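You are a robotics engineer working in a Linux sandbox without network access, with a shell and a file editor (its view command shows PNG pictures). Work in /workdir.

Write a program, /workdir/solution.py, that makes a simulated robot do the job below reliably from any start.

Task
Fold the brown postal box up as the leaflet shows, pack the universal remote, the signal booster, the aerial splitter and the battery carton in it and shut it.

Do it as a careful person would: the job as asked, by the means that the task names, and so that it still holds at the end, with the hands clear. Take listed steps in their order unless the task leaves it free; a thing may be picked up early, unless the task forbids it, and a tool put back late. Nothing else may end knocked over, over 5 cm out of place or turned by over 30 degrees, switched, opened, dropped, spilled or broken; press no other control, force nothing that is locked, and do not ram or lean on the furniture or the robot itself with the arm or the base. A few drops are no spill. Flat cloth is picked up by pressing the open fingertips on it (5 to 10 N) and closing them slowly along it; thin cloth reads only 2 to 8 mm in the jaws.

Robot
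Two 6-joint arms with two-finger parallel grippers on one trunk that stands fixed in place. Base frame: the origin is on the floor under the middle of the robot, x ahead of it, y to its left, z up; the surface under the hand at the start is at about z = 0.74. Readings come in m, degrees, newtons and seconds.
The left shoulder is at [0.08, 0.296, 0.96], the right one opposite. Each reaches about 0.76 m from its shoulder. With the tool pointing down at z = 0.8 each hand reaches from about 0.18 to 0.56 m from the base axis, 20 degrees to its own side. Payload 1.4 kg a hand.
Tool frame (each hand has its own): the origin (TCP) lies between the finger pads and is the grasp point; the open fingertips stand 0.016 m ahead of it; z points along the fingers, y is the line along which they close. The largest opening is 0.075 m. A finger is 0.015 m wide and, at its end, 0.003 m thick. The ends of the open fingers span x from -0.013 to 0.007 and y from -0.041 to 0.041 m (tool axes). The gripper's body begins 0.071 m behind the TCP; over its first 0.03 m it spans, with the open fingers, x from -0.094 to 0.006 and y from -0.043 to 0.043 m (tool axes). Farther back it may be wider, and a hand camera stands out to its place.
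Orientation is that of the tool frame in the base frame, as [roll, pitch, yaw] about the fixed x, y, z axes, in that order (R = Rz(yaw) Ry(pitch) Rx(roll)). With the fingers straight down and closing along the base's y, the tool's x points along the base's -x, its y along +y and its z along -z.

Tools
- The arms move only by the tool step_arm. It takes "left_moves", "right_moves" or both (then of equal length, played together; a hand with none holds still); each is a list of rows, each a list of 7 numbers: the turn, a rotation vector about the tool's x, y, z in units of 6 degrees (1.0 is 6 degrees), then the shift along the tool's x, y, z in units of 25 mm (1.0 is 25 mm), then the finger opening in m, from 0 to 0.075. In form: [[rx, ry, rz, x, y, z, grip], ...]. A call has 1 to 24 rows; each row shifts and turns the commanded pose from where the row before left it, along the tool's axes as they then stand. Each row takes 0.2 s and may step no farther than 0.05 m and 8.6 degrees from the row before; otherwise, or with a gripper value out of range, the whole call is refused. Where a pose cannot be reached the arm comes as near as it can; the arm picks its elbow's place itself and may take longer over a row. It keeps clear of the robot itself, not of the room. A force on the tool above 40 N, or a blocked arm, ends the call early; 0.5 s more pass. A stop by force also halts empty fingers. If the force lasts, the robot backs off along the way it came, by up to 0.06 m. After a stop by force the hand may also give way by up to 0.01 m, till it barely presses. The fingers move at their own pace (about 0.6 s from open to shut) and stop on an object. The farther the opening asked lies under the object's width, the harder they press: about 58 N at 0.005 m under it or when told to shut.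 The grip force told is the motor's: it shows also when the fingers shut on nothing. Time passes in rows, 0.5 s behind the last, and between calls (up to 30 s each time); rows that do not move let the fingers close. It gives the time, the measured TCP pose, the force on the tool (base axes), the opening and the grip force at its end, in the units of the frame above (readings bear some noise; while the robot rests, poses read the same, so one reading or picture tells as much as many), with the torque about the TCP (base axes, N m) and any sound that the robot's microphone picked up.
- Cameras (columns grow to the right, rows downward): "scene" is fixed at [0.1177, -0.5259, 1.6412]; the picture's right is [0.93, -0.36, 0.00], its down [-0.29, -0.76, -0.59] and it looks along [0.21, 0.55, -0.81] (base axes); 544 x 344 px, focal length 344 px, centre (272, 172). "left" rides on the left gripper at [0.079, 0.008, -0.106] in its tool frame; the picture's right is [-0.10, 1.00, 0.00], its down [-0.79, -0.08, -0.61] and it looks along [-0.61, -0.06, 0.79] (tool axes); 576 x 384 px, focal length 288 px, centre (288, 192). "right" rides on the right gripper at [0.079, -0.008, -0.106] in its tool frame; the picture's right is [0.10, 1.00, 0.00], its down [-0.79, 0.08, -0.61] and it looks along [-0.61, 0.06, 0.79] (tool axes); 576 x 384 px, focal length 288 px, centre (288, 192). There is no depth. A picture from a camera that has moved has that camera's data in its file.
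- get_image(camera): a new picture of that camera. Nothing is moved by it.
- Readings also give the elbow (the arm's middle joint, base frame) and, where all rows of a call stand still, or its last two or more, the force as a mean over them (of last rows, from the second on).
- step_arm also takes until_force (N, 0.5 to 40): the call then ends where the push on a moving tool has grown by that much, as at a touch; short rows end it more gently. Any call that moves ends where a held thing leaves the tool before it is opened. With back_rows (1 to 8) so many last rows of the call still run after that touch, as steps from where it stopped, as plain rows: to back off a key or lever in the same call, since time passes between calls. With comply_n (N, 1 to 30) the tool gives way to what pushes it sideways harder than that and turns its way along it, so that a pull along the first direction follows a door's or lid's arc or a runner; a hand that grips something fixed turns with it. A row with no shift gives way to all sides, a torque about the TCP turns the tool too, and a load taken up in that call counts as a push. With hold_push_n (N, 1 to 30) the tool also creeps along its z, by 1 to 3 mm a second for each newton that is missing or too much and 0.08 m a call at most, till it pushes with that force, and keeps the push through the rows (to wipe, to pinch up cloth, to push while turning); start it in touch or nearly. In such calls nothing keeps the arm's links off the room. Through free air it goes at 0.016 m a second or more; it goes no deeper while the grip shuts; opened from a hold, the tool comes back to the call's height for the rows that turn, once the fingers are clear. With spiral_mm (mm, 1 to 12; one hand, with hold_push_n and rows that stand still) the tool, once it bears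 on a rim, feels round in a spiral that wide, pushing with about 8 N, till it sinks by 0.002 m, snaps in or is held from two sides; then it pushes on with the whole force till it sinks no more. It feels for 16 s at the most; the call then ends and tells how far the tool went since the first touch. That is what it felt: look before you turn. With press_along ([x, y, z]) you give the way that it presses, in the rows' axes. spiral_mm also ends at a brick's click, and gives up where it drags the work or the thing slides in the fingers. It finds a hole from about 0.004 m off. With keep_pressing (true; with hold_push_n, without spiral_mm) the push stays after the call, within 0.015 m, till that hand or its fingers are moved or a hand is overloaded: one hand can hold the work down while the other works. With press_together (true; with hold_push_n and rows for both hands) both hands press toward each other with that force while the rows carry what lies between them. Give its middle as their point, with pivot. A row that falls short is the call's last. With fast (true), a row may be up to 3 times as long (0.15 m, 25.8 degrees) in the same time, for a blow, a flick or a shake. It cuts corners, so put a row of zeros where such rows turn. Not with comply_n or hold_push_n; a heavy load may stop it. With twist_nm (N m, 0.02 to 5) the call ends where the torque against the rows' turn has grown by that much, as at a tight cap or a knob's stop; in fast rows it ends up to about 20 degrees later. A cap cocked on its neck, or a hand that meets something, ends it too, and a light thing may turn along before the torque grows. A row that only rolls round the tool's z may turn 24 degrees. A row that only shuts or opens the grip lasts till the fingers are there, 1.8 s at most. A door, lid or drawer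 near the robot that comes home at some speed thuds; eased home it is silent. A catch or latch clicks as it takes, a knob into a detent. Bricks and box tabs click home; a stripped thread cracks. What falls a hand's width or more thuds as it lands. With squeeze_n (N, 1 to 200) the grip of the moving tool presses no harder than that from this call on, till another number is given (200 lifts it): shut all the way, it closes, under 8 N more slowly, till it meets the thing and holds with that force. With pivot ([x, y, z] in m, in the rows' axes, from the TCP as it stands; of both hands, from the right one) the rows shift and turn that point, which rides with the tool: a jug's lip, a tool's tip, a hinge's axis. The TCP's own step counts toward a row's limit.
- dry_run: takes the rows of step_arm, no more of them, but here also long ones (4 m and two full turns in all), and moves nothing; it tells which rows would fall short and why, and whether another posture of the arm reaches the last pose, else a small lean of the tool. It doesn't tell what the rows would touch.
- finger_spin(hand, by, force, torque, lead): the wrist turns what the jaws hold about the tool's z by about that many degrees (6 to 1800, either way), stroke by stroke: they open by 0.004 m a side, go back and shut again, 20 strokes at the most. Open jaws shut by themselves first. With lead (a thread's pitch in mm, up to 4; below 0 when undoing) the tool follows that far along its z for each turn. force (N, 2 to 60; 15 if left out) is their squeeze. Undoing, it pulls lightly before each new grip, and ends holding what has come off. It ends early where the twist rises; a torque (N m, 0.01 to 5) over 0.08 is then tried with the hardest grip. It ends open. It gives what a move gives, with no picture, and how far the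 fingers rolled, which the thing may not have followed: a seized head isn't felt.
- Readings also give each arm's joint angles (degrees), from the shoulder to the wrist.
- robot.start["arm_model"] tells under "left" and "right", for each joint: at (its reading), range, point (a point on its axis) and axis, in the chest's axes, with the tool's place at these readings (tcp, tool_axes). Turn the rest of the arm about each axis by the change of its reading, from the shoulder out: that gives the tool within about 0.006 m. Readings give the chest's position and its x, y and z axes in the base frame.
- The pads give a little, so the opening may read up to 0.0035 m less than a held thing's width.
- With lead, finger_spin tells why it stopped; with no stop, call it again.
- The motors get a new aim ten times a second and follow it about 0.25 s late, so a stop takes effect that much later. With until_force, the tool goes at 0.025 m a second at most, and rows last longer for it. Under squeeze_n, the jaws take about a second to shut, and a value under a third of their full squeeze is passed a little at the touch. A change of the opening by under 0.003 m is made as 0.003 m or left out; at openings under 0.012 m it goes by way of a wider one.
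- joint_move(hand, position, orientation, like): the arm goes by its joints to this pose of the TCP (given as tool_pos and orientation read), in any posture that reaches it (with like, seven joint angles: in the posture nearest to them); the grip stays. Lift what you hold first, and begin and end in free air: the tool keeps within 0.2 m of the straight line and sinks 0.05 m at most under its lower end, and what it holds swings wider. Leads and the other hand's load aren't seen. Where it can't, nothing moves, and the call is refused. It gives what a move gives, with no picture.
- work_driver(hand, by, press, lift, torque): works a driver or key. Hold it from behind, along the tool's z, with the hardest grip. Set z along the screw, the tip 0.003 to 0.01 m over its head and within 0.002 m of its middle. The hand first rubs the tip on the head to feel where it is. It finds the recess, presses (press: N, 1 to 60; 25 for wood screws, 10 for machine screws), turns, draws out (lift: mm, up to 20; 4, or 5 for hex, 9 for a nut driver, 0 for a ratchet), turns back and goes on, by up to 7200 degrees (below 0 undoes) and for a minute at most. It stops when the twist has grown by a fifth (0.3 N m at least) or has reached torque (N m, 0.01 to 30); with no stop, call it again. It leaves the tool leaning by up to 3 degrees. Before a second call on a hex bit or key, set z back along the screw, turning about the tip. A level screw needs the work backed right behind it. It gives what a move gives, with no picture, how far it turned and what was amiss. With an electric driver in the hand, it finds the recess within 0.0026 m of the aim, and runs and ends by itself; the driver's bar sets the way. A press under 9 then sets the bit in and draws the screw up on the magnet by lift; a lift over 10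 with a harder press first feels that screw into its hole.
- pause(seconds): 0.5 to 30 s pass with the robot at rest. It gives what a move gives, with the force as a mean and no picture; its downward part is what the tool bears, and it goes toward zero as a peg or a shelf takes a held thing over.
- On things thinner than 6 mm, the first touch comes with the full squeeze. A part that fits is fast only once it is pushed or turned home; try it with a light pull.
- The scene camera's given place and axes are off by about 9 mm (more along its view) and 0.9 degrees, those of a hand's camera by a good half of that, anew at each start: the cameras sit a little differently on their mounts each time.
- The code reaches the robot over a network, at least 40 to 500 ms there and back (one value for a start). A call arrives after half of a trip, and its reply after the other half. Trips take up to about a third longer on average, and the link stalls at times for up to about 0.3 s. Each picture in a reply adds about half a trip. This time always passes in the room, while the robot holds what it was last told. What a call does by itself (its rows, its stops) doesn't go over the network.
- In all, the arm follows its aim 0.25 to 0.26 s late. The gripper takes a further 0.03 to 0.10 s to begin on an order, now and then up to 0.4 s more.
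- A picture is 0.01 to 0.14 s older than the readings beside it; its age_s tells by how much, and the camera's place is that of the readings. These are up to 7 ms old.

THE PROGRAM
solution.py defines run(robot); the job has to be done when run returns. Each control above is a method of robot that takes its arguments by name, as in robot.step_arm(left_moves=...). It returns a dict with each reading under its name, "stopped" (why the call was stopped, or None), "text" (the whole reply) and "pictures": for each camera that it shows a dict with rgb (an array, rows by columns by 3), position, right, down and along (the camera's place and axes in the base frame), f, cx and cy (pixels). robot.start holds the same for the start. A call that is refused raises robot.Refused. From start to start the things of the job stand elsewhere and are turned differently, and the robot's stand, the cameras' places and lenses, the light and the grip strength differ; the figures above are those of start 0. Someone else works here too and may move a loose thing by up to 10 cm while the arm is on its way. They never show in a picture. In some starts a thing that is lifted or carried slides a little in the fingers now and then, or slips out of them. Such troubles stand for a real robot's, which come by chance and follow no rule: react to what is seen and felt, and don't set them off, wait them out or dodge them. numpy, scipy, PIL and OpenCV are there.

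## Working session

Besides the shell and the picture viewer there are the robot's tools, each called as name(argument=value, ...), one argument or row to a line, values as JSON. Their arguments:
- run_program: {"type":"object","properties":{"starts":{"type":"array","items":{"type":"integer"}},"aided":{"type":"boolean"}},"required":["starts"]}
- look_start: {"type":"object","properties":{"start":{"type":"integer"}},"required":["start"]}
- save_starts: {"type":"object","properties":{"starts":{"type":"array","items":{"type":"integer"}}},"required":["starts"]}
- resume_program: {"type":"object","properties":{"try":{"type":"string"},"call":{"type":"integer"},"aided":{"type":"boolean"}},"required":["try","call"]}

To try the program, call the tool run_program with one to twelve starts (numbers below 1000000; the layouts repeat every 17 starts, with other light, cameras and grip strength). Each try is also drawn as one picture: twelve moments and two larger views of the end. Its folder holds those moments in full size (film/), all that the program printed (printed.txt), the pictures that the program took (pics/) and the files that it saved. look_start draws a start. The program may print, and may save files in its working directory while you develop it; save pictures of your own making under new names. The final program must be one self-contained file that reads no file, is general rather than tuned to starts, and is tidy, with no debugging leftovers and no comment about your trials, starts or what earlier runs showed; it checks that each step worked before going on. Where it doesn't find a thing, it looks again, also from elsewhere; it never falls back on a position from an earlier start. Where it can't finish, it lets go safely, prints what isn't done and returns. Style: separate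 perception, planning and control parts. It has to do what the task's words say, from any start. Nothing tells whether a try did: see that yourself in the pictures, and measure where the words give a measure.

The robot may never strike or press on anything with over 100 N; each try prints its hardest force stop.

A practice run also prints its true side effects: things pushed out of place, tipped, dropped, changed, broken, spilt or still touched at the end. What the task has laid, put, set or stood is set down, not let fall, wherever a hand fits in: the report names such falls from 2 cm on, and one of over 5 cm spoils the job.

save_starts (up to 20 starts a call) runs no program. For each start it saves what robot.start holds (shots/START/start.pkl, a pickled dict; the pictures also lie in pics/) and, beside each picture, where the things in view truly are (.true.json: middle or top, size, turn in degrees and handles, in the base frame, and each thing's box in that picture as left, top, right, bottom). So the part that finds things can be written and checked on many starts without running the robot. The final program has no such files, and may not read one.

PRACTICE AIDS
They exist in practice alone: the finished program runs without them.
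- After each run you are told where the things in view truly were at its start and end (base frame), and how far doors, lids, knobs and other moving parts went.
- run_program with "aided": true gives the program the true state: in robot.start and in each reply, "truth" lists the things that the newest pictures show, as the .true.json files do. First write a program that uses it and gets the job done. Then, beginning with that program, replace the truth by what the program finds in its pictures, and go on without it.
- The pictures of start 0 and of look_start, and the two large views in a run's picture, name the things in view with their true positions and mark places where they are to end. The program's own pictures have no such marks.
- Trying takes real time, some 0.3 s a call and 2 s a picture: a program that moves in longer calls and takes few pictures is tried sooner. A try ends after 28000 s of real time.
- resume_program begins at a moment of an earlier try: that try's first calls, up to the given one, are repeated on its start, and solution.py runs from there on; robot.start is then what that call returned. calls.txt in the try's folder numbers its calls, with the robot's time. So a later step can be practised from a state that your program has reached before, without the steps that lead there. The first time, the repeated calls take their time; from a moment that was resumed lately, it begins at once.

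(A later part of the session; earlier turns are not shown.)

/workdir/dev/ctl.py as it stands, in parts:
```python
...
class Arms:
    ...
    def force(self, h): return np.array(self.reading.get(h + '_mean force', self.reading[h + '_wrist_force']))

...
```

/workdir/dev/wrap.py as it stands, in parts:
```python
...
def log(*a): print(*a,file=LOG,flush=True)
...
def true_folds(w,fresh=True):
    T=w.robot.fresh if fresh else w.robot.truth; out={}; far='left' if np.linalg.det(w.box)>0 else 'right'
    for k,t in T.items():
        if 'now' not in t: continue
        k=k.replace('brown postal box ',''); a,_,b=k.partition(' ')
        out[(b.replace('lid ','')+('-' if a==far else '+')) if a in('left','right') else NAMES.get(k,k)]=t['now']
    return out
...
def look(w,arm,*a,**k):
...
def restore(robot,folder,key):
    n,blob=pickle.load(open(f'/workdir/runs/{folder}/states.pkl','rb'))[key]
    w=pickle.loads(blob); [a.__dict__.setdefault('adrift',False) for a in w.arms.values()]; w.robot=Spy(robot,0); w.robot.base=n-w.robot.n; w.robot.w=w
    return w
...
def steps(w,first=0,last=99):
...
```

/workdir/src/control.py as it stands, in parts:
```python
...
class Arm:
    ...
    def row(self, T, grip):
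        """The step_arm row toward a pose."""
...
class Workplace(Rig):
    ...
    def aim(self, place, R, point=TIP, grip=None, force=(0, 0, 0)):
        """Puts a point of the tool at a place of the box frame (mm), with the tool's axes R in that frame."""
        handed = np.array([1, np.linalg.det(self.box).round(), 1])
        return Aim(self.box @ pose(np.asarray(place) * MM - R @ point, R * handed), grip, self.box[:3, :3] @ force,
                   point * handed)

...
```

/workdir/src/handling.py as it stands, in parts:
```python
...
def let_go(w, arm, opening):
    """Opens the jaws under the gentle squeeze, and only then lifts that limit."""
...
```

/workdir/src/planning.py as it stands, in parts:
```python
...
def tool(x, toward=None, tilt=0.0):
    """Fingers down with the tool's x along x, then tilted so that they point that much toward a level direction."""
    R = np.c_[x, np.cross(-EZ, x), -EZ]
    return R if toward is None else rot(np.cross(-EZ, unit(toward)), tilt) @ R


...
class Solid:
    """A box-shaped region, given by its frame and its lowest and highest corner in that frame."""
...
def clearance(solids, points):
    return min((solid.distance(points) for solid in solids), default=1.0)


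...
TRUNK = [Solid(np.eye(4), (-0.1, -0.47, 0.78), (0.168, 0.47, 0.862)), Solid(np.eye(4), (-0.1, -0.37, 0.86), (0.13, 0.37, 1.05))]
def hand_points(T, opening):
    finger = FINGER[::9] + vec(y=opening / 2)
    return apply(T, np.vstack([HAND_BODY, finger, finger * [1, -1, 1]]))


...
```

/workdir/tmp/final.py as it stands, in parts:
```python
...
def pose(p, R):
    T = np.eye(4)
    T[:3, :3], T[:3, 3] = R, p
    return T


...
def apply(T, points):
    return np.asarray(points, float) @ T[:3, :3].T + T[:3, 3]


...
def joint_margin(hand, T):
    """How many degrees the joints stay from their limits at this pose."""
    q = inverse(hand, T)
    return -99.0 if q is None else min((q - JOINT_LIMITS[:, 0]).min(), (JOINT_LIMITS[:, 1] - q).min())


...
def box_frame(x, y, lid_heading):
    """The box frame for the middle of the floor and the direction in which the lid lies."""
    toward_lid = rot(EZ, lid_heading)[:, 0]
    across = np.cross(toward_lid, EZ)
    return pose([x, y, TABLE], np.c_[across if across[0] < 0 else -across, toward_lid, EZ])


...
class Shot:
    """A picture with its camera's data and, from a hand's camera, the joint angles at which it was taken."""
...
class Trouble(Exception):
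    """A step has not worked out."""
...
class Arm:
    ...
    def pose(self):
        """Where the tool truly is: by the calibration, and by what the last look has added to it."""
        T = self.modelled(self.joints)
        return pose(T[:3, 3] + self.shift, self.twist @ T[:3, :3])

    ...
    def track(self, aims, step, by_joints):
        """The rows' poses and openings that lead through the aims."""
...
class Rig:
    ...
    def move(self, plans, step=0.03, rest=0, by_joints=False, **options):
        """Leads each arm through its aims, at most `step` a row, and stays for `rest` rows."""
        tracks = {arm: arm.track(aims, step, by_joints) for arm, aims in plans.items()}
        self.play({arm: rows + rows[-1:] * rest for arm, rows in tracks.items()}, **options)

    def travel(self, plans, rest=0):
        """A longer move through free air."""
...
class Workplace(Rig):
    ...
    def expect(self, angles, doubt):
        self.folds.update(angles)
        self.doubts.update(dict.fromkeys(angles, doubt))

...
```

resume_program(
  try="069_start59",
  call=206,
  aided=true,
)

```text
start 59: the program ran to its end; ended at 424 s after 61 calls; force stops 0; side effects: wj box front is still touched; wj box inner is still touched; picture: runs/074_start59/film.png
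truly, at the start (base frame, m): brown postal box middle [0.484, -0.038, 0.741], turned 166.0 degrees; universal remote middle [0.585, 0.243, 0.749], turned -122.0 degrees; brown postal box inside top [0.484, -0.04, 0.743], turned 166.0 degrees; signal booster middle [0.361, -0.453, 0.751], turned -3.0 degrees; aerial splitter middle [0.636, -0.262, 0.748], turned -102.0 degrees; battery carton middle [0.351, 0.227, 0.748], turned 82.0 degrees; brown postal box right lid wing middle [0.32, -0.213, 0.741], turned to 0.0 degrees (shut 90.0, open 0.0); brown postal box right back ear middle [0.336, -0.109, 0.741], turned to 0.0 degrees (shut 90.0, open 0.0); brown postal box lid middle [0.433, -0.239, 0.741], turned to 0.0 degrees (shut 90.0, open 0.0); brown postal box back wall middle [0.458, -0.141, 0.741], turned to -0.0 degrees (shut 90.0, open 0.0); brown postal box lid flap middle [0.409, -0.332, 0.741], turned to 0.0 degrees (shut 90.0, open 0.0); brown postal box right side middle [0.362, -0.007, 0.741], turned to 0.0 degrees (shut 90.0, open 0.0); brown postal box left lid wing middle [0.545, -0.271, 0.741], turned to 0.0 degrees (shut 90.0, open 0.0); brown postal box left back ear middle [0.58, -0.172, 0.741], turned to 0.0 degrees (shut 90.0, open 0.0); brown postal box left side middle [0.607, -0.069, 0.741], turned to 0.0 degrees (shut 90.0, open 0.0); brown postal box right front ear middle [0.389, 0.097, 0.741], turned to -0.0 degrees (shut 90.0, open 0.0)
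truly, at the end (base frame, m): brown postal box middle [0.404, 0.042, 0.741], turned 180.0 degrees; universal remote middle [0.585, 0.243, 0.749], turned -122.0 degrees; brown postal box inside top [0.404, 0.041, 0.743], turned 180.0 degrees; signal booster middle [0.361, -0.453, 0.751], turned -3.0 degrees; aerial splitter middle [0.636, -0.262, 0.748], turned -102.0 degrees; battery carton middle [0.291, 0.301, 0.748], turned -180.0 degrees; brown postal box inner wall middle [0.404, 0.11, 0.774], turned to 110.5 degrees (shut 90.0, open 0.0); brown postal box front wall middle [0.404, 0.125, 0.766], turned to 88.7 degrees (shut 90.0, open 0.0); brown postal box wall top middle [0.404, 0.123, 0.793], turned to 44.7 degrees (shut 90.0, open 0.0); brown postal box right front ear middle [0.331, 0.121, 0.767], turned to 89.5 degrees (shut 90.0, open 0.0); brown postal box left front ear middle [0.477, 0.12, 0.767], turned to 89.5 degrees (shut 90.0, open 0.0); brown postal box right side middle [0.301, 0.043, 0.766], turned to 87.8 degrees (shut 90.0, open 0.0); brown postal box left side middle [0.506, 0.042, 0.766], turned to 87.7 degrees (shut 90.0, open 0.0); brown postal box right back ear middle [0.328, -0.036, 0.767], turned to 88.7 degrees (shut 90.0, open 0.0); brown postal box left back ear middle [0.478, -0.038, 0.767], turned to 86.8 degrees (shut 90.0, open 0.0); brown postal box back wall middle [0.403, -0.064, 0.741], turned to -0.0 degrees (shut 90.0, open 0.0)
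truly, parts that move: brown postal box right lid wing turns from 90 (shut) to 0 (open) degrees: 0 at the start, 0 to 0.1 on the way, 0.1 at the end; brown postal box right back ear turns from 90 (shut) to 0 (open) degrees: 0 at the start, 0 to 88.9 on the way, 88.7 at the end; brown postal box lid turns from 90 (shut) to 0 (open) degrees: 0 at the start, 0 to 0 on the way, 0 at the end; brown postal box back wall turns from 90 (shut) to 0 (open) degrees: -0 at the start, -0 to -0 on the way, -0 at the end; brown postal box lid flap turns from 90 (shut) to 0 (open) degrees: 0 at the start, 0 to 0 on the way, 0 at the end; brown postal box right side turns from 90 (shut) to 0 (open) degrees: 0 at the start, 0 to 88.9 on the way, 87.8 at the end; brown postal box left lid wing turns from 90 (shut) to 0 (open) degrees: 0 at the start, 0 to 0 on the way, 0 at the end; brown postal box left back ear turns from 90 (shut) to 0 (open) degrees: 0 at the start, 0 to 87 on the way, 86.8 at the end
FAILED 8 ['[267] folding and locking the front wall: end']
```

```bash
cd /workdir; grep -a -A40 "tuck_front" runs/074_start59/log.txt | cut -c1-220 | tail -42
```

```text
  [236] t388 fold_front/tuck_front 5  l p[377.8 111.9  51.8] F[-2.  3.  9.] o39.8   
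  [237] t390 fold_front/tuck_front 8  l p[376.7 110.6  28.1] F[-4.  3.  4.] o34.7 G2   
  [238] t392 fold_front/tuck_front 5  l p[377.7 117.   26.1] F[ 2. -1. -2.] o23.0 G6   
  [239] t394 carry_out/fold_front 8  l p[377.9 123.6  26.2] F[-1. -1. -0.] o8.4 G51   
## clamp o8.4 [ 0. -3. 23.] tip [25.5 15.7  0.4] [90.6, 56.5, 122.7] clicks 0
  [241] t396 fold_front/let_go 4  l p[378.1 121.7  26.5] F[-5.  0. -3.] o14.3 G3   
  [242] t397 fold_front/let_go 1  l p[378.1 121.7  26.6] F[-5.  2. -2.] o14.3 G3   
  [243] t399 carry_out/fold_front 7  l p[402.1 121.4  39.9] F[-9.  1.  0.] o14.3 G3   
## moved o14.3 [ 0. -2. 23.] tip [24.4 15.1  0.3] [90.3, 48.0, 121.3] clicks 0
  [245] t402 carry_out/fold_front 10  r p[320.6  84.4  79.2] F[0. 1. 0.] o0.0   
## up o14.3 [1. 1. 0.] tip [ 71.4 -55.4  72.2] [90.3, 48.3, 121.2] clicks 0
  [247] t404 carry_out/fold_front 7  r p[318.2 106.2  65.8] F[0. 1. 3.] o0.0   
## above o14.3 [ 0. -1.  2.] tip [ 74.1 -77.4  59.1] [90.3, 48.3, 121.2] clicks 0
  [249] t405 carry_out/fold_front 4  l p[411.4 121.9  38.5] F[ 1. -1.  1.] o12.9 G4 stopped in row 1 (left hand): the held thing left the tool; the commanded pose is now the measured one  
  [250] t406 carry_out/fold_front 3  l p[413.4 122.8  38. ] F[ 1. -0.  4.] o12.9 G3 r p[321.3 104.5  66. ] F[1. 0. 1.] o0.0   
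## o13 o12.9 [-1. -1.  1.] tip [ 70.9 -75.7  59.3] [90.4, 50.1, 121.4] clicks 0
  [252] t409 carry_out/fold_front 13  r p[317.7  89.4  38.2] F[-2. -2.  2.] o0.0   
## press10 o12.9 [-2. -1.  2.] tip [ 73.8 -60.   30.4] [90.4, 50.3, 121.3] clicks 0
  [254] t412 carry_out/fold_front 11  r p[311.5  70.6  15.3] F[-1. -1.  2.] o0.0   
## press20 o12.9 [-1. -1.  2.] tip [ 79.4 -40.4   6.3] [90.4, 50.4, 121.3] clicks 0
  [256] t414 carry_out/fold_front 7  l p[413.4 122.8  38. ] F[-0. -0.  3.] o12.9 G3   
## closed o12.9 [-1. -1.  2.] tip [ 79.4 -40.4   6.2] [90.4, 50.4, 121.3] clicks 0
  [258] t417 carry_out/fold_front 9  r p[312.6  68.2  13.1] F[1. 2. 9.] o0.0   
## press27 o12.9 [0. 1. 8.] tip [ 78.3 -38.    4. ] [90.4, 50.4, 121.3] clicks 0
  [260] t418 fold_front/let_go 4  l p[414.7 121.1  38. ] F[-7.  2.  2.] o18.5 G2   
  [261] t419 fold_front/let_go 1  l p[414.7 121.1  38. ] F[-6.  3.  2.] o18.5 G4   
## opened o18.5 [0. 1. 8.] tip [ 78.3 -38.    4. ] [89.5, 46.7, 116.2] clicks 0
  [263] t421 fold_front/let_go 4  l p[414.1 119.2  39.3] F[-1. -0.  2.] o23.8   
  [264] t422 fold_front/let_go 1  l p[414.1 119.2  39.3] F[-1. -1.  2.] o23.8   
## opened o23.8 [-0.  1.  8.] tip [ 79.1 -38.7   3.9] [88.7, 44.8, 110.5] clicks 0
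  [266] t424 carry_out/fold_front 7  r p[323.9 104.8  76.2] F[ 2.  1. -2.] o0.0   
## released o23.8 [ 1.  0. -2.] tip [ 68.2 -75.8  69.3] [88.7, 44.7, 110.5] clicks 0
TROUBLE folding and locking the front wall: end [('fold_front', 382)]
== [267] t424 8 folding and locking the front wall: box(399,36,-91) fear+=90 front=89 fear-=90 side+=88 bear+=89 rim=45 inner=110 bear-=87 side-=88
```

```bash
cd /workdir; cat tmp/fronts.py; python tmp/fronts.py 067 068 069; sed -n 100,116p src/planning.py
```

```text
import sys,glob,re
for pat in sys.argv[1:]:
  for f in sorted(glob.glob(f'/workdir/runs/{pat}_start*/log.txt')):
    L=open(f).read().split('\n'); out=[]; stroke=0
    for i,l in enumerate(L):
        g=lambda k:(re.search(r'true.*?\b%s=(-?\d+)'%k,l.split('| off')[0]) or [0,'0'])[1]
        if 'LOOK' in l and ('crease_rim' in L[i-1] or 'scoop_front' in L[i-1]): out.append('%s/%s/%s'%(g('front'),g('rim'),g('inner')))
        if 'lock_front' in l and 'let_go' not in l:
            m=re.search(r'F\[(.*?)\] o([\d.]+)(?: G(\d+))?',l); fz=float(m.group(1).split()[2])
            if fz>13 or 'CLICK' in l: out.append('[F%d o%s G%s%s]'%(fz,m.group(2),m.group(3),' C' if 'CLICK' in l else ''))
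        if 'TROUBLE' in l and 'front wall' in l: out.append('TROUBLE'); break
    print(f.split('/')[3],' '.join(out))
067_start26 0/3/8 35/9/12 35/24/12 [F18 o9.0 G16 C] [F27 o0.0 GNone]
067_start33 0/2/11 35/5/17 35/21/17 [F26 o9.4 G17 C] [F26 o0.0 GNone]
067_start34 0/5/9 36/9/12 36/15/14 [F17 o9.3 G12 C] [F25 o0.0 GNone]
067_start35 
067_start36 0/5/8 34/10/13 34/15/14 [F13 o9.1 G11 C] [F22 o0.0 GNone]
067_start37 0/4/10 37/7/12 36/19/12 [F27 o9.0 G23 C] [F24 o0.0 GNone]
067_start44 0/4/9 36/8/12 36/26/12 [F28 o8.7 G32] [F23 o9.1 G17 C] [F25 o0.0 GNone]
067_start47 0/5/8 36/10/12 36/27/11 [F15 o9.4 G11 C] [F25 o0.0 GNone]
068_start35 0/4/10 35/7/14 35/14/15 [F18 o9.3 G12 C] [F24 o0.0 GNone]
068_start48 0/6/9 38/10/12 38/26/10 [F16 o9.2 G11 C] [F25 o0.0 GNone]
068_start49 0/2/12 37/4/18 37/25/15 [F18 o9.2 G12 C] [F24 o0.0 GNone]
068_start50 0/4/12 36/6/14 36/27/10 [F14 o9.2 G12 C] [F24 o0.0 GNone]
068_start51 0/5/8 35/9/10 35/23/10 [F31 o8.6 G37] [F32 o8.6 G37] [F24 o0.0 GNone C]
068_start52 0/6/7 36/11/11 36/20/10 [F28 o9.0 G20 C] [F25 o0.0 GNone]
068_start53 0/4/9 36/9/12 36/10/21 [F15 o9.2 G12] [F30 o8.7 G34] [F31 o9.0 G28] [F9 o8.8 G28 C] [F25 o0.0 GNone]
068_start54 0/7/5 35/12/8 35/20/9 [F18 o9.2 G16 C] [F21 o0.0 GNone]
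068_start55 0/3/10 35/8/13 36/27/11 [F24 o9.1 G15] [F30 o8.7 G33] [F31 o8.8 G29] [F26 o0.0 GNone C]
068_start56 0/3/10 36/7/14 36/28/10 [F17 o9.2 G14 C] [F25 o0.0 GNone]
069_start57 0/3/9 36/7/16 36/23/11 [F27 o9.0 G22 C] [F26 o0.0 GNone]
069_start58 0/1/10 34/5/17 34/5/24 [F20 o9.2 G14 C] [F25 o0.0 GNone]
069_start59 0/3/10 36/7/16 36/24/16 [F26 o8.7 G24] [F31 o8.4 G29] [F30 o8.4 G33] [F25 o0.0 GNone] TROUBLE
069_start60 0/4/8 35/9/12 35/24/12 [F23 o9.2 G18 C] [F24 o0.0 GNone]
069_start61 0/4/10 35/8/14 35/21/13 [F19 o9.3 G14 C] [F23 o0.0 GNone]
069_start62 0/5/9 37/10/13 36/24/12 [F26 o9.0 G20 C] [F23 o0.0 GNone]

HAND_BODY = np.vstack([Solid(np.eye(4), vec(*low) * MM, vec(*high) * MM).points(0.02) for low, high in (
    ((-94, -60, -101), (6, 60, -71)), ((-80, -35, -200), (-9, 35, -101)), ((0, -25, -145), (98, 25, -100)))])
TRUNK = [Solid(np.eye(4), (-0.1, -0.47, 0.78), (0.168, 0.47, 0.862)), Solid(np.eye(4), (-0.1, -0.37, 0.86), (0.13, 0.37, 1.05))]


def hand_points(T, opening):
    finger = FINGER[::9] + vec(y=opening / 2)
    return apply(T, np.vstack([HAND_BODY, finger, finger * [1, -1, 1]]))


def obstacles(w, but=None):
    things = [thing_solid(name, place) for name, place in w.places.items() if name != but]
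    return things + card_solids(w.box, w.folds) + leaflet_solids(w.leaflet) + TRUNK


def in_the_way(w, zone):
```

```bash
cd /workdir; sed -n 121,140p src/planning.py; cat > tmp/two.py <<'EOF'
import sys; sys.path.insert(0,'/workdir/src')
from job import *
BODY=(((-94,-60,-101),(6,60,-71)),((-80,-35,-200),(-9,35,-101)),((0,-25,-145),(98,25,-100)))
def aimT(box,place,R,point=TIP):
    h=np.array([1,np.linalg.det(box).round(),1]); return box@pose(np.asarray(place)*MM-R@point,R*h)
res=[]
for xf,tf,xl,hd,ty,tx in product((-45,-60,-75),(0,10),(60,80),(0,25,45,70,90),(15,22,30),(0,10)):
    m=[];c=[]
    for bx in (.385,.415):
        box=box_frame(bx,.036,-90)
        F=aimT(box,vec(xf,-78,18),tool(EX,EX,tf)); L=aimT(box,vec(xl,-78,53),rot(EY,tx)@tool(rot(EZ,hd)[:,0],-EY,ty))
        m.append((joint_margin('left',F),joint_margin('right',L)))
        sol=[Solid(F,vec(*a)*MM,vec(*b)*MM) for a,b in BODY]
        c.append((clearance(sol,hand_points(L,0)),clearance(TRUNK,hand_points(L,0))))
    m=np.min(m,0); c=np.min(c,0)
    if m.min()>4 and c.min()>.008: res.append((xf,tf,xl,hd,ty,tx,m.round(),(c*1000).round()))
for r in sorted(res,key=lambda r:(r[4],-r[7][0]))[:60]: print(r)
EOF
python tmp/two.py
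```

```text
def work_places(w):
    """Two places for the box: one where the far side is within reach, and one for all the rest."""
    s = -np.sign(w.box[1, 1])

    def cost(frame, overhang, best):
        corners = np.vstack([solid.points(0.04) for solid in work_zone(frame)])
        return (200 * max(0, w.edge + overhang - frame[0, 3]) + 20 * np.linalg.norm(frame[:2, 3] * [1, s] - best)
                + 400 * max(0, 0.015 - clearance(leaflet_solids(w.leaflet), corners)) + len(in_the_way(w, work_zone(frame))))

    far = [box_frame(x, s * y, -90 * s) for y in (0.05, 0.07, 0.09, 0.11) for x in np.arange(0.32, 0.332 + y / 2, 0.01)]
    near = [box_frame(x, s * y, -90 * s) for y in (0, 0.015, 0.03, 0.045) for x in np.arange(0.385, 0.42, 0.01)]
    return min(far, key=lambda frame: cost(frame, 0.05, (0.34, 0.06))), min(near, key=lambda frame: cost(frame, 0.1, (0.395, 0.025)))


# ---- Grasps ----------------------------------------------------------------------------------------------------------

TILTS = (15, 10, 20, 5, 25, 0, 30, 35, -10, -20, -28)

(-75, 0, 80, 90, 15, 10, array([20., 47.]), array([13., 63.]))
(-75, 0, 80, 90, 22, 10, array([20., 58.]), array([13., 63.]))
(-75, 0, 80, 90, 30, 10, array([20., 69.]), array([13., 63.]))
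```

```bash
cd /workdir; sed -i 's/product((-45,-60,-75),(0,10),(60,80),(0,25,45,70,90),(15,22,30),(0,10))/product((-45,-60),(0,6),(60,75),(0,45,90),(0,10,20),(10,20,28))/; s/for bx in (.385,.415):/for bx,by in ((.385,.0),(.415,.05)):/; s/box_frame(bx,.036,-90)/box_frame(bx,by,-90)/' tmp/two.py; python tmp/two.py
```

```text
(-60, 6, 75, 90, 0, 28, array([16., 28.]), array([39., 35.]))
(-60, 0, 75, 90, 0, 28, array([29., 28.]), array([25., 35.]))
(-45, 6, 75, 90, 0, 28, array([21., 28.]), array([24., 35.]))
(-60, 6, 60, 90, 0, 28, array([16., 25.]), array([24., 49.]))
(-60, 6, 75, 90, 0, 20, array([16., 18.]), array([24., 50.]))
(-45, 0, 75, 90, 0, 28, array([33., 28.]), array([10., 35.]))
(-60, 0, 60, 90, 0, 28, array([29., 25.]), array([10., 49.]))
(-60, 0, 75, 90, 0, 20, array([29., 18.]), array([10., 50.]))
(-45, 6, 60, 90, 0, 28, array([21., 25.]), array([ 9., 49.]))
(-45, 6, 75, 90, 0, 20, array([21., 18.]), array([ 9., 50.]))
(-60, 6, 60, 90, 0, 20, array([16., 13.]), array([ 9., 64.]))
(-60, 6, 75, 90, 10, 28, array([16., 49.]), array([38., 33.]))
(-60, 0, 75, 90, 10, 28, array([29., 49.]), array([24., 33.]))
(-45, 6, 75, 90, 10, 28, array([21., 49.]), array([23., 33.]))
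(-60, 6, 60, 90, 10, 28, array([16., 47.]), array([23., 46.]))
(-60, 6, 75, 90, 10, 20, array([16., 42.]), array([23., 50.]))
(-60, 0, 75, 90, 10, 20, array([29., 42.]), array([10., 50.]))
(-45, 0, 75, 90, 10, 28, array([33., 49.]), array([ 9., 33.]))
(-60, 0, 60, 90, 10, 28, array([29., 47.]), array([ 9., 46.]))
(-45, 6, 75, 90, 10, 20, array([21., 42.]), array([ 8., 50.]))
(-60, 6, 60, 90, 10, 20, array([16., 39.]), array([ 8., 64.]))
(-60, 6, 75, 90, 20, 28, array([16., 63.]), array([36., 33.]))
(-60, 0, 75, 90, 20, 28, array([29., 63.]), array([24., 33.]))
(-60, 6, 75, 90, 20, 20, array([16., 59.]), array([23., 50.]))
(-45, 6, 75, 90, 20, 28, array([21., 63.]), array([22., 33.]))
(-60, 6, 60, 90, 20, 28, array([16., 63.]), array([22., 46.]))
(-60, 0, 75, 90, 20, 20, array([29., 59.]), array([10., 50.]))
(-45, 0, 75, 90, 20, 28, array([33., 63.]), array([ 9., 33.]))
(-45, 6, 75, 90, 20, 20, array([21., 59.]), array([ 9., 50.]))
(-60, 0, 60, 90, 20, 28, array([29., 63.]), array([ 9., 46.]))
(-60, 6, 60, 90, 20, 20, array([16., 56.]), array([ 9., 64.]))
(-45, 6, 60, 90, 20, 28, array([21., 63.]), array([ 8., 46.]))
```

```bash
cd /workdir; cat > solution.py <<'EOF'
import sys; sys.path.insert(0,'/workdir/dev')
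from wrap import *
import folding
def lock_front(w,arm):
    other=w.lid_hand
    def around(z, opening, push=0.0, grip=None, x=12):
        R = tool(EX)
        return w.aim(vec(x, wall+opening/2, z), R, pad(R, -EY, opening * MM), opening * MM if grip is None else grip, (0,0,-push))
    def top(z,push=0.0,dy=0):
        return w.aim(vec(72, wall+1+dy, z), rot(EY,25)@tool(EY,-EY,6), grip=0, force=vec(z=-push))
    def tr(tag):
        q=w.robot.r.get_image(camera='scene'); w.robot.fresh={t['name']:t for t in q['truth']}; f=true_folds(w)
        sh=Shot('scene',q['pictures']['scene']); sh.n=w.robot.n; SHOTS.append(sh)
        log('##',tag,'o%.1f'%(arm.opening*1000),other.force.round(),'tip',apply(inv(w.box),apply(other.pose(),TIP))*1000,[f.get(k) for k in('front','rim','inner')],'clicks',w.clicks)
    wall=-78.3
    w.move({arm: around(11, 9.8, grip=0)}, step=0.003, rest=5); tr('clamp')
    wall = apply(inv(w.box), apply(arm.pose(), TIP))[1] / MM
    let_go(w, arm, 0.016)
    w.move({arm: [around(16, 16),around(16,16,x=-62)]}, step=0.01, rest=2); tr('moved')
    w.move({other:[w.aim(vec(20,15,6),tool(EX,-EY,32)),w.aim(vec(30,15,75),tool(EX,-EY,32))]})
    w.travel({other:top(80,dy=50)})
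    w.move({other:[top(70),top(61)]},step=0.015,rest=2); tr('above')
    w.expect({'front':90,'rim':50,'inner':120},4)
    w.look(other)
    w.move({other:[top(58),top(54),top(53,12)]},step=0.004,rest=3); tr('press12')
    w.move({other:[top(53,22)]},step=0.004,rest=3); tr('press22')
    w.move({arm: around(16, 9.8,grip=0,x=-62)}, rest=8, squeeze_n=7); tr('closed')
    w.move({other:[top(52,27)]},step=0.004,rest=3); tr('press27')
    let_go(w, arm, 0.013); tr('opened')
    let_go(w, arm, 0.02); tr('opened')
    w.move({other:[top(54),top(72)]},rest=3); tr('released')
    raise Trouble('end')
folding.lock_front=lock_front
job.free_hands=lambda w:None
def run(robot):
    job.ATTEMPTS=1
    steps(restore(robot,'069_start59',8),8,8)
EOF
```

```text
(no output)
```

resume_program(
  try="069_start59",
  call=206,
  aided=true,
)

```text
start 59: the program ran to its end; ended at 409 s after 44 calls; force stops 0; side effects: wj box front is still touched; wj box inner is still touched; picture: runs/075_start59/film.png
truly, at the start (base frame, m): brown postal box middle [0.484, -0.038, 0.741], turned 166.0 degrees; universal remote middle [0.585, 0.243, 0.749], turned -122.0 degrees; brown postal box inside top [0.484, -0.04, 0.743], turned 166.0 degrees; signal booster middle [0.361, -0.453, 0.751], turned -3.0 degrees; aerial splitter middle [0.636, -0.262, 0.748], turned -102.0 degrees; battery carton middle [0.351, 0.227, 0.748], turned 82.0 degrees; brown postal box right lid wing middle [0.32, -0.213, 0.741], turned to 0.0 degrees (shut 90.0, open 0.0); brown postal box right back ear middle [0.336, -0.109, 0.741], turned to 0.0 degrees (shut 90.0, open 0.0); brown postal box lid middle [0.433, -0.239, 0.741], turned to 0.0 degrees (shut 90.0, open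 0.0); brown postal box back wall middle [0.458, -0.141, 0.741], turned to -0.0 degrees (shut 90.0, open 0.0); brown postal box lid flap middle [0.409, -0.332, 0.741], turned to 0.0 degrees (shut 90.0, open 0.0); brown postal box right side middle [0.362, -0.007, 0.741], turned to 0.0 degrees (shut 90.0, open 0.0); brown postal box left lid wing middle [0.545, -0.271, 0.741], turned to 0.0 degrees (shut 90.0, open 0.0); brown postal box left back ear middle [0.58, -0.172, 0.741], turned to 0.0 degrees (shut 90.0, open 0.0); brown postal box left side middle [0.607, -0.069, 0.741], turned to 0.0 degrees (shut 90.0, open 0.0); brown postal box right front ear middle [0.389, 0.097, 0.741], turned to -0.0 degrees (shut 90.0, open 0.0)
truly, at the end (base frame, m): brown postal box middle [0.399, 0.043, 0.741], turned 179.0 degrees; universal remote middle [0.585, 0.243, 0.749], turned -122.0 degrees; brown postal box inside top [0.399, 0.042, 0.743], turned 179.0 degrees; signal booster middle [0.361, -0.453, 0.751], turned -3.0 degrees; aerial splitter middle [0.636, -0.262, 0.748], turned -102.0 degrees; brown postal box left front ear middle [0.474, 0.12, 0.767], turned to 89.6 degrees (shut 90.0, open 0.0); brown postal box inner wall middle [0.401, 0.115, 0.771], turned to 117.0 degrees (shut 90.0, open 0.0); brown postal box front wall middle [0.401, 0.125, 0.766], turned to 89.9 degrees (shut 90.0, open 0.0); brown postal box wall top middle [0.401, 0.122, 0.793], turned to 52.7 degrees (shut 90.0, open 0.0); brown postal box right side middle [0.297, 0.046, 0.766], turned to 87.9 degrees (shut 90.0, open 0.0); brown postal box right front ear middle [0.328, 0.123, 0.767], turned to 89.6 degrees (shut 90.0, open 0.0); brown postal box left side middle [0.502, 0.041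, 0.766], turned to 87.6 degrees (shut 90.0, open 0.0); brown postal box right back ear middle [0.323, -0.034, 0.767], turned to 88.7 degrees (shut 90.0, open 0.0); brown postal box left back ear middle [0.473, -0.038, 0.767], turned to 86.9 degrees (shut 90.0, open 0.0); brown postal box back wall middle [0.397, -0.063, 0.741], turned to -0.0 degrees (shut 90.0, open 0.0); brown postal box right lid wing middle [0.279, -0.165, 0.742], turned to 0.1 degrees (shut 90.0, open 0.0)
truly, parts that move: brown postal box right lid wing turns from 90 (shut) to 0 (open) degrees: 0 at the start, 0 to 0.1 on the way, 0.1 at the end; brown postal box right back ear turns from 90 (shut) to 0 (open) degrees: 0 at the start, 0 to 88.9 on the way, 88.7 at the end; brown postal box lid turns from 90 (shut) to 0 (open) degrees: 0 at the start, 0 to 0 on the way, 0 at the end; brown postal box back wall turns from 90 (shut) to 0 (open) degrees: -0 at the start, -0 to -0 on the way, -0 at the end; brown postal box lid flap turns from 90 (shut) to 0 (open) degrees: 0 at the start, 0 to 0 on the way, 0 at the end; brown postal box right side turns from 90 (shut) to 0 (open) degrees: 0 at the start, 0 to 88.9 on the way, 87.9 at the end; brown postal box left lid wing turns from 90 (shut) to 0 (open) degrees: 0 at the start, 0 to 0 on the way, 0 at the end; brown postal box left back ear turns from 90 (shut) to 0 (open) degrees: 0 at the start, 0 to 87 on the way, 86.9 at the end
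FAILED 8 ['[250] folding and locking the front wall: the right arm cannot take a pose']
```

```bash
cd /workdir; grep -a -A40 "## clamp" runs/075_start59/log.txt | cut -c1-220 | tail -42
```

```text
## clamp o8.4 [-1. -1. 24.] tip [26.1 17.1 -0.8] [90.5, 59.7, 119.8] clicks 0
  [242] t398 fold_front/let_go 4  l p[378.5 121.5  27.6] F[-2.  1. -0.] o14.8   
  [243] t399 fold_front/let_go 1  l p[378.5 121.6  27.6] F[-2.  1. -0.] o14.8 G2   
  [244] t402 carry_out/fold_front 11  l p[439.1 120.4  37.1] F[-9.  1.  1.] o14.8   
## moved o14.8 [-1. -1. 24.] tip [25.4 16.7 -0.9] [89.9, 52.1, 117.4] clicks 0
  [246] t403 carry_out/fold_front 5  r p[361.3  17.3  79.9] F[ 1.  0. -2.] o0.0   
  [247] t407 carry_out/fold_front 14  r p[311.2  69.5  89.4] F[-2. -5.  0.] o0.0   
  [248] ANCHOR right [-1.5  0.1 -2.6]
  [249] t408 carry_out/fold_front 7  r p[315.3  73.8  93.8] F[-3. -4. -0.] o0.0   right hand out of reach, approached as far as the arm can: row 1 (row 1: the arm would meet the other arm; short by 0.006 m and 0.0 degree
  [250] t409 carry_out/fold_front 6  r p[315.7  73.9  94.1] F[-2. -4. -0.] o0.0   right hand out of reach, approached as far as the arm can: row 1 (row 1: the arm would meet the other arm; short by 0.013 m and 0.0 degree
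TROUBLE folding and locking the front wall: the right arm cannot take a pose [('fold_front', 382), ('lock_front', 22), ('move', 152)]
== [250] t409 8 folding and locking the front wall: box(399,36,-91) fear+=90 front=90 fear-=90 side+=88 bear+=89 rim=53 inner=117 bear-=87 side-=88
```

```bash
cd /workdir
cat > solution.py <<'EOF'
import sys; sys.path.insert(0,'/workdir/dev')
from wrap import *
import folding, copy
def lock_front(w,arm):
    other=w.lid_hand
    def around(z, opening, push=0.0, grip=None, x=12):
        R = tool(EX)
        return w.aim(vec(x, wall+opening/2, z), R, pad(R, -EY, opening * MM), opening * MM if grip is None else grip, (0,0,-push))
    wall=-78.3
    w.move({arm: around(11, 9.8, grip=0)}, step=0.003, rest=5)
    wall = apply(inv(w.box), apply(arm.pose(), TIP))[1] / MM
    let_go(w, arm, 0.016)
    w.move({arm: [around(16, 16),around(16,16,x=-70)]}, step=0.01, rest=2)
    w.move({other:[w.aim(vec(20,15,6),tool(EX,-EY,32)),w.aim(vec(60,15,75),tool(EX,-EY,32))]},rest=2)
    log('front',apply(inv(w.box),apply(arm.pose(),TIP))*1000)
    for hd,ty,tx in product((0,45,90),(15,25,35,45),(0,15,28)):
        R=rot(EY,tx)@tool(rot(EZ,hd)[:,0],-EY,ty)
        keep=other.commanded,other.grip
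        try:
            tr=other.track([w.aim(vec(80,-20,70),R,grip=0),w.aim(vec(80,-79,55),R,grip=0,force=vec(z=-22))],0.03,False)
            rows=[other.row(*r) for r in tr]
            r=w.robot.r.dry_run(**{other.name+'_moves':rows[:24]})
            log('##',hd,ty,tx,len(rows),r['text'][:170].replace('\n',' '))
        except Exception as e: log('##',hd,ty,tx,repr(e)[:100])
        other.commanded,other.grip=keep
    raise Trouble('end')
folding.lock_front=lock_front
job.free_hands=lambda w:None
def run(robot):
    job.ATTEMPTS=1
    steps(restore(robot,'069_start59',8),8,8)
EOF
```

```text
(no output)
```

resume_program(
  try="069_start59",
  call=206,
  aided=true,
)

```text
start 59: the program ran to its end; ended at 405 s after 73 calls; force stops 0; side effects: wj box front is still touched; wj box inner is still touched; picture: runs/076_start59/film.png
truly, at the start (base frame, m): brown postal box middle [0.484, -0.038, 0.741], turned 166.0 degrees; universal remote middle [0.585, 0.243, 0.749], turned -122.0 degrees; brown postal box inside top [0.484, -0.04, 0.743], turned 166.0 degrees; signal booster middle [0.361, -0.453, 0.751], turned -3.0 degrees; aerial splitter middle [0.636, -0.262, 0.748], turned -102.0 degrees; battery carton middle [0.351, 0.227, 0.748], turned 82.0 degrees; brown postal box right lid wing middle [0.32, -0.213, 0.741], turned to 0.0 degrees (shut 90.0, open 0.0); brown postal box right back ear middle [0.336, -0.109, 0.741], turned to 0.0 degrees (shut 90.0, open 0.0); brown postal box lid middle [0.433, -0.239, 0.741], turned to 0.0 degrees (shut 90.0, open 0.0); brown postal box back wall middle [0.458, -0.141, 0.741], turned to -0.0 degrees (shut 90.0, open 0.0); brown postal box lid flap middle [0.409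, -0.332, 0.741], turned to 0.0 degrees (shut 90.0, open 0.0); brown postal box right side middle [0.362, -0.007, 0.741], turned to 0.0 degrees (shut 90.0, open 0.0); brown postal box left lid wing middle [0.545, -0.271, 0.741], turned to 0.0 degrees (shut 90.0, open 0.0); brown postal box left back ear middle [0.58, -0.172, 0.741], turned to 0.0 degrees (shut 90.0, open 0.0); brown postal box left side middle [0.607, -0.069, 0.741], turned to 0.0 degrees (shut 90.0, open 0.0); brown postal box right front ear middle [0.389, 0.097, 0.741], turned to -0.0 degrees (shut 90.0, open 0.0)
truly, at the end (base frame, m): brown postal box middle [0.399, 0.042, 0.742], turned 178.0 degrees; universal remote middle [0.585, 0.243, 0.749], turned -122.0 degrees; brown postal box inside top [0.399, 0.04, 0.743], turned 178.0 degrees; signal booster middle [0.361, -0.453, 0.751], turned -3.0 degrees; aerial splitter middle [0.636, -0.262, 0.748], turned -102.0 degrees; battery carton middle [0.291, 0.301, 0.748], turned -180.0 degrees; brown postal box left front ear middle [0.474, 0.118, 0.767], turned to 89.6 degrees (shut 90.0, open 0.0); brown postal box inner wall middle [0.401, 0.113, 0.77], turned to 110.3 degrees (shut 90.0, open 0.0); brown postal box front wall middle [0.401, 0.124, 0.766], turned to 89.4 degrees (shut 90.0, open 0.0); brown postal box wall top middle [0.401, 0.121, 0.792], turned to 59.3 degrees (shut 90.0, open 0.0); brown postal box right side middle [0.296, 0.045, 0.766], turned to 88.2 degrees (shut 90.0, open 0.0); brown postal box right back ear middle [0.322, -0.035, 0.767], turned to 88.7 degrees (shut 90.0, open 0.0); brown postal box left side middle [0.501, 0.039, 0.766], turned to 87.7 degrees (shut 90.0, open 0.0); brown postal box right front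 ear middle [0.328, 0.122, 0.767], turned to 89.6 degrees (shut 90.0, open 0.0); brown postal box back wall middle [0.395, -0.064, 0.742], turned to -0.0 degrees (shut 90.0, open 0.0); brown postal box left back ear middle [0.471, -0.04, 0.767], turned to 86.8 degrees (shut 90.0, open 0.0)
truly, parts that move: brown postal box right lid wing turns from 90 (shut) to 0 (open) degrees: 0 at the start, 0 to 0.1 on the way, 0.1 at the end; brown postal box right back ear turns from 90 (shut) to 0 (open) degrees: 0 at the start, 0 to 88.9 on the way, 88.7 at the end; brown postal box lid turns from 90 (shut) to 0 (open) degrees: 0 at the start, 0 to 0 on the way, 0 at the end; brown postal box back wall turns from 90 (shut) to 0 (open) degrees: -0 at the start, -0 to -0 on the way, -0 at the end; brown postal box lid flap turns from 90 (shut) to 0 (open) degrees: 0 at the start, 0 to 0 on the way, 0 at the end; brown postal box right side turns from 90 (shut) to 0 (open) degrees: 0 at the start, 0 to 88.9 on the way, 88.2 at the end; brown postal box left lid wing turns from 90 (shut) to 0 (open) degrees: 0 at the start, 0 to 0 on the way, 0 at the end; brown postal box left back ear turns from 90 (shut) to 0 (open) degrees: 0 at the start, 0 to 87 on the way, 86.8 at the end
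FAILED 8 ['[279] folding and locking the front wall: end']
```

```bash
cd /workdir; ls runs | tail -2; grep -a -A40 "^front" runs/076_start59/log.txt | cut -c1-200
```

```text
075_start59
076_start59
front [-61.7 -77.3  16.8]
## 0 15 0 5 every row is in reach
## 0 15 15 5 every row is in reach
## 0 15 28 7 right hand would fall short: row 7 (row 7: the arm would meet the robot's body; short by 0.027 m and 6.0 degrees; no clear posture reaches the last pose from here; it doe
## 0 25 0 4 every row is in reach
## 0 25 15 5 every row is in reach
## 0 25 28 7 right hand would fall short: row 5, 6, 7 (row 5: the arm would meet the robot's body; short by 0.004 m and 1.0 degrees; no clear posture reaches the last pose from here; 
## 0 35 0 4 every row is in reach
## 0 35 15 5 every row is in reach
## 0 35 28 7 right hand would fall short: row 6, 7 (row 6: the arm would meet the robot's body; short by 0.023 m and 6.0 degrees; no clear posture reaches the last pose from here; it 
## 0 45 0 5 every row is in reach
## 0 45 15 6 every row is in reach
## 0 45 28 7 right hand would fall short: row 6, 7 (row 6: the arm would meet the robot's body; short by 0.004 m and 1.0 degrees; no clear posture reaches the last pose from here; it 
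## 45 15 0 9 every row is in reach
## 45 15 15 9 every row is in reach
## 45 15 28 11 every row is in reach
## 45 25 0 8 every row is in reach
## 45 25 15 9 every row is in reach
## 45 25 28 11 every row is in reach
## 45 35 0 8 every row is in reach
## 45 35 15 9 every row is in reach
## 45 35 28 12 every row is in reach
## 45 45 0 8 every row is in reach
## 45 45 15 11 every row is in reach
## 45 45 28 12 every row is in reach
## 90 15 0 14 every row is in reach
## 90 15 15 15 every row is in reach
## 90 15 28 17 every row is in reach
## 90 25 0 14 every row is in reach
## 90 25 15 15 every row is in reach
## 90 25 28 17 every row is in reach
## 90 35 0 14 every row is in reach
## 90 35 15 16 every row is in reach
## 90 35 28 17 every row is in reach
## 90 45 0 15 every row is in reach
## 90 45 15 16 every row is in reach
## 90 45 28 17 every row is in reach
TROUBLE folding and locking the front wall: end [('fold_front', 382)]
== [279] t402 8 folding and locking the front wall: box(399,36,-91) fear+=90 front=90 fear-=90 side+=88 bear+=89 rim=59 inner=110 bear-=87 side-=88
```

```bash
cd /workdir; cat > solution.py <<'EOF'
import sys; sys.path.insert(0,'/workdir/dev')
from wrap import *
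import folding
def lock_front(w,arm):
    other=w.lid_hand
    def around(z, opening, push=0.0, grip=None, x=12):
        R = tool(EX)
        return w.aim(vec(x, wall+opening/2, z), R, pad(R, -EY, opening * MM), opening * MM if grip is None else grip, (0,0,-push))
    def top(z,push=0.0,dy=0):
        return w.aim(vec(72, wall-8+dy, z), tool(EX,-EY,55), grip=0, force=vec(0,0.2*push,-push))
    def tr(tag):
        q=w.robot.r.get_image(camera='scene'); w.robot.fresh={t['name']:t for t in q['truth']}; f=true_folds(w)
        sh=Shot('scene',q['pictures']['scene']); sh.n=w.robot.n; SHOTS.append(sh)
        log('##',tag,'o%.1f'%(arm.opening*1000),other.force.round(),'tip',apply(inv(w.box),apply(other.pose(),TIP))*1000,[f.get(k) for k in('front','rim','inner')],'clicks',w.clicks)
    wall=-78.3
    w.move({arm: around(11, 9.8, grip=0)}, step=0.003, rest=5); tr('clamp')
    wall = apply(inv(w.box), apply(arm.pose(), TIP))[1] / MM
    let_go(w, arm, 0.018)
    w.move({arm: [around(14, 18),around(14,18,x=-35)]}, step=0.01, rest=2); tr('moved')
    w.move({other:[w.aim(vec(20,15,6),tool(EX,-EY,32)),w.aim(vec(30,5,70),tool(EX,-EY,40)),top(75,dy=20)]},rest=2); tr('up')
    w.move({other:[top(72),top(60)]},step=0.008,rest=2); tr('above')
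    w.move({arm: around(14, 13,x=-35)}, rest=3); tr('o13')
    w.move({other:[top(54),top(52,10)]},step=0.004,rest=3); tr('press10')
    w.move({other:[top(52,18)]},step=0.006,rest=3); tr('press18')
    w.move({arm: around(14, 9.8,grip=0,x=-35)}, rest=8, squeeze_n=7); tr('closed')
    w.move({other:[top(50,26)]},step=0.006,rest=3); tr('press26')
    let_go(w, arm, 0.013); tr('opened')
    let_go(w, arm, 0.02); tr('opened')
    w.move({other:[top(54),top(72)]},rest=3); tr('released')
    raise Trouble('end')
folding.lock_front=lock_front
job.free_hands=lambda w:None
def run(robot):
    job.ATTEMPTS=1
    steps(restore(robot,'069_start59',8),8,8)
EOF
```

```text
(no output)
```

resume_program(
  try="069_start59",
  call=206,
  aided=true,
)

```text
start 59: the program ran to its end; ended at 426 s after 62 calls; force stops 0; side effects: none; picture: runs/077_start59/film.png
truly, at the start (base frame, m): brown postal box middle [0.484, -0.038, 0.741], turned 166.0 degrees; universal remote middle [0.585, 0.243, 0.749], turned -122.0 degrees; brown postal box inside top [0.484, -0.04, 0.743], turned 166.0 degrees; signal booster middle [0.361, -0.453, 0.751], turned -3.0 degrees; aerial splitter middle [0.636, -0.262, 0.748], turned -102.0 degrees; battery carton middle [0.351, 0.227, 0.748], turned 82.0 degrees; brown postal box right lid wing middle [0.32, -0.213, 0.741], turned to 0.0 degrees (shut 90.0, open 0.0); brown postal box right back ear middle [0.336, -0.109, 0.741], turned to 0.0 degrees (shut 90.0, open 0.0); brown postal box lid middle [0.433, -0.239, 0.741], turned to 0.0 degrees (shut 90.0, open 0.0); brown postal box back wall middle [0.458, -0.141, 0.741], turned to -0.0 degrees (shut 90.0, open 0.0); brown postal box lid flap middle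 [0.409, -0.332, 0.741], turned to 0.0 degrees (shut 90.0, open 0.0); brown postal box right side middle [0.362, -0.007, 0.741], turned to 0.0 degrees (shut 90.0, open 0.0); brown postal box left lid wing middle [0.545, -0.271, 0.741], turned to 0.0 degrees (shut 90.0, open 0.0); brown postal box left back ear middle [0.58, -0.172, 0.741], turned to 0.0 degrees (shut 90.0, open 0.0); brown postal box left side middle [0.607, -0.069, 0.741], turned to 0.0 degrees (shut 90.0, open 0.0); brown postal box right front ear middle [0.389, 0.097, 0.741], turned to -0.0 degrees (shut 90.0, open 0.0)
truly, at the end (base frame, m): brown postal box middle [0.394, 0.043, 0.741], turned 178.0 degrees; universal remote middle [0.585, 0.243, 0.749], turned -122.0 degrees; brown postal box inside top [0.394, 0.041, 0.743], turned 178.0 degrees; signal booster middle [0.361, -0.453, 0.751], turned -3.0 degrees; aerial splitter middle [0.636, -0.262, 0.748], turned -102.0 degrees; battery carton middle [0.291, 0.301, 0.748], turned -180.0 degrees; brown postal box inner wall middle [0.397, 0.117, 0.767], turned to 97.9 degrees (shut 90.0, open 0.0); brown postal box front wall middle [0.397, 0.125, 0.766], turned to 89.5 degrees (shut 90.0, open 0.0); brown postal box wall top middle [0.397, 0.121, 0.791], turned to 81.2 degrees (shut 90.0, open 0.0); brown postal box left front ear middle [0.47, 0.118, 0.767], turned to 89.6 degrees (shut 90.0, open 0.0); brown postal box right front ear middle [0.324, 0.124, 0.767], turned to 89.6 degrees (shut 90.0, open 0.0); brown postal box right side middle [0.292, 0.047, 0.766], turned to 88.9 degrees (shut 90.0, open 0.0); brown postal box left side middle [0.495, 0.038, 0.766], turned to 88.9 degrees (shut 90.0, open 0.0); brown postal box right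 back ear middle [0.316, -0.033, 0.766], turned to 88.7 degrees (shut 90.0, open 0.0); brown postal box left back ear middle [0.465, -0.04, 0.766], turned to 86.8 degrees (shut 90.0, open 0.0); brown postal box back wall middle [0.389, -0.063, 0.742], turned to 0.0 degrees (shut 90.0, open 0.0)
truly, parts that move: brown postal box right lid wing turns from 90 (shut) to 0 (open) degrees: 0 at the start, 0 to 0.1 on the way, 0.1 at the end; brown postal box right back ear turns from 90 (shut) to 0 (open) degrees: 0 at the start, 0 to 88.9 on the way, 88.7 at the end; brown postal box lid turns from 90 (shut) to 0 (open) degrees: 0 at the start, 0 to 0 on the way, 0 at the end; brown postal box back wall turns from 90 (shut) to 0 (open) degrees: -0 at the start, -1 to 0.1 on the way, 0 at the end; brown postal box lid flap turns from 90 (shut) to 0 (open) degrees: 0 at the start, 0 to 0 on the way, 0 at the end; brown postal box right side turns from 90 (shut) to 0 (open) degrees: 0 at the start, 0 to 88.9 on the way, 88.9 at the end; brown postal box left lid wing turns from 90 (shut) to 0 (open) degrees: 0 at the start, 0 to 0 on the way, 0 at the end; brown postal box left back ear turns from 90 (shut) to 0 (open) degrees: 0 at the start, 0 to 87 on the way, 86.8 at the end
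FAILED 8 ['[268] folding and locking the front wall: end']
```

```bash
cd /workdir; grep -a -A40 "## clamp" runs/077_start59/log.txt | cut -c1-200 | tail -42
```

```text
## clamp o8.4 [ 1.  1. 15.] tip [25.1 15.7  1.6] [90.6, 56.6, 122.6] clicks 0
  [243] t398 fold_front/let_go 4  l p[378.4 119.7  26.9] F[ 1. -1. -1.] o17.9   
  [244] t399 fold_front/let_go 1  l p[378.4 119.7  26.9] F[ 1. -2. -1.] o17.9   
  [245] t401 carry_out/fold_front 8  l p[415.3 118.9  34. ] F[-7.  1.  1.] o17.9   
## moved o17.9 [ 0.  1. 15.] tip [24.1 16.1  1.3] [89.9, 45.8, 119.7] clicks 0
  [247] t404 carry_out/fold_front 10  r p[319.8  91.4  76.6] F[-0. -1.  3.] o0.0   
## up o17.9 [-0. -0.  2.] tip [ 72.3 -63.5  70.8] [89.9, 46.1, 119.5] clicks 0
  [249] t406 carry_out/fold_front 7  r p[317.2 112.   63.5] F[-2. -4.  3.] o0.0   
## above o17.9 [-2. -4.  4.] tip [ 75.3 -84.3  58.1] [89.9, 46.3, 119.4] clicks 0
  [251] t408 carry_out/fold_front 4  l p[420.5 123.1  32.2] F[1. 0. 1.] o12.0 G5   
## o13 o12.0 [-2. -4.  3.] tip [ 75.  -84.1  57.4] [90.5, 52.4, 121.8] clicks 0
  [253] t411 carry_out/fold_front 15  r p[317.3 112.4  57.3] F[-2. -4. 17.] o0.0   
## press10 o11.5 [-1. -4. 17.] tip [ 75.4 -84.9  52.4] [90.4, 57.2, 119.0] clicks 0
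  [255] t413 carry_out/fold_front 8  r p[314.8 109.2  52.7] F[ 1. -2. 21.] o0.0   
## press18 o14.3 [ 0. -2. 22.] tip [ 77.9 -81.7  47.7] [89.8, 69.7, 108.3] clicks 0
  [257] t416 carry_out/fold_front 9  l p[424.1 124.8  31.7] F[ 3. -0.  2.] o9.2 G8   
## closed o9.2 [ 1. -1. 21.] tip [ 78.  -81.4  47.2] [90.0, 73.6, 106.6] clicks 0
  [259] t419 carry_out/fold_front 9  r p[313.4 106.3  44.6] F[ 0.  0. 29.] o0.0 CLICK*2   
## press26 o9.5 [ 1.  1. 29.] tip [ 79.3 -78.8  39.5] [90.0, 80.3, 100.1] clicks 2
  [261] t420 fold_front/let_go 4  l p[424.9 123.5  30.7] F[-3.  1.  0.] o14.3   
  [262] t421 fold_front/let_go 1  l p[425.  123.5  30.7] F[-3.  1.  0.] o14.3   
## opened o14.3 [ 1.  0. 13.] tip [ 82.6 -52.7   2. ] [89.5, 81.2, 97.9] clicks 2
  [264] t422 fold_front/let_go 4  l p[425.7 122.5  30.9] F[-5.  2.  1.] o20.4   
  [265] t423 fold_front/let_go 1  l p[425.8 122.4  30.9] F[-4.  2.  2.] o20.4   
## opened o20.4 [ 1. -0. 13.] tip [ 82.6 -52.7   2. ] [89.5, 81.2, 97.9] clicks 2
  [267] t426 carry_out/fold_front 8  r p[320.9 111.2  69.6] F[ 1.  0. -3.] o0.0   
## released o20.4 [ 1.  1. -2.] tip [ 71.3 -83.4  63.9] [89.5, 81.2, 97.9] clicks 2
TROUBLE folding and locking the front wall: end [('fold_front', 382)]
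== [268] t426 8 folding and locking the front wall: box(399,36,-91) fear+=90 front=90 fear-=90 side+=89 bear+=89 rim=81 inner=98 bear-=87 side-=89
```

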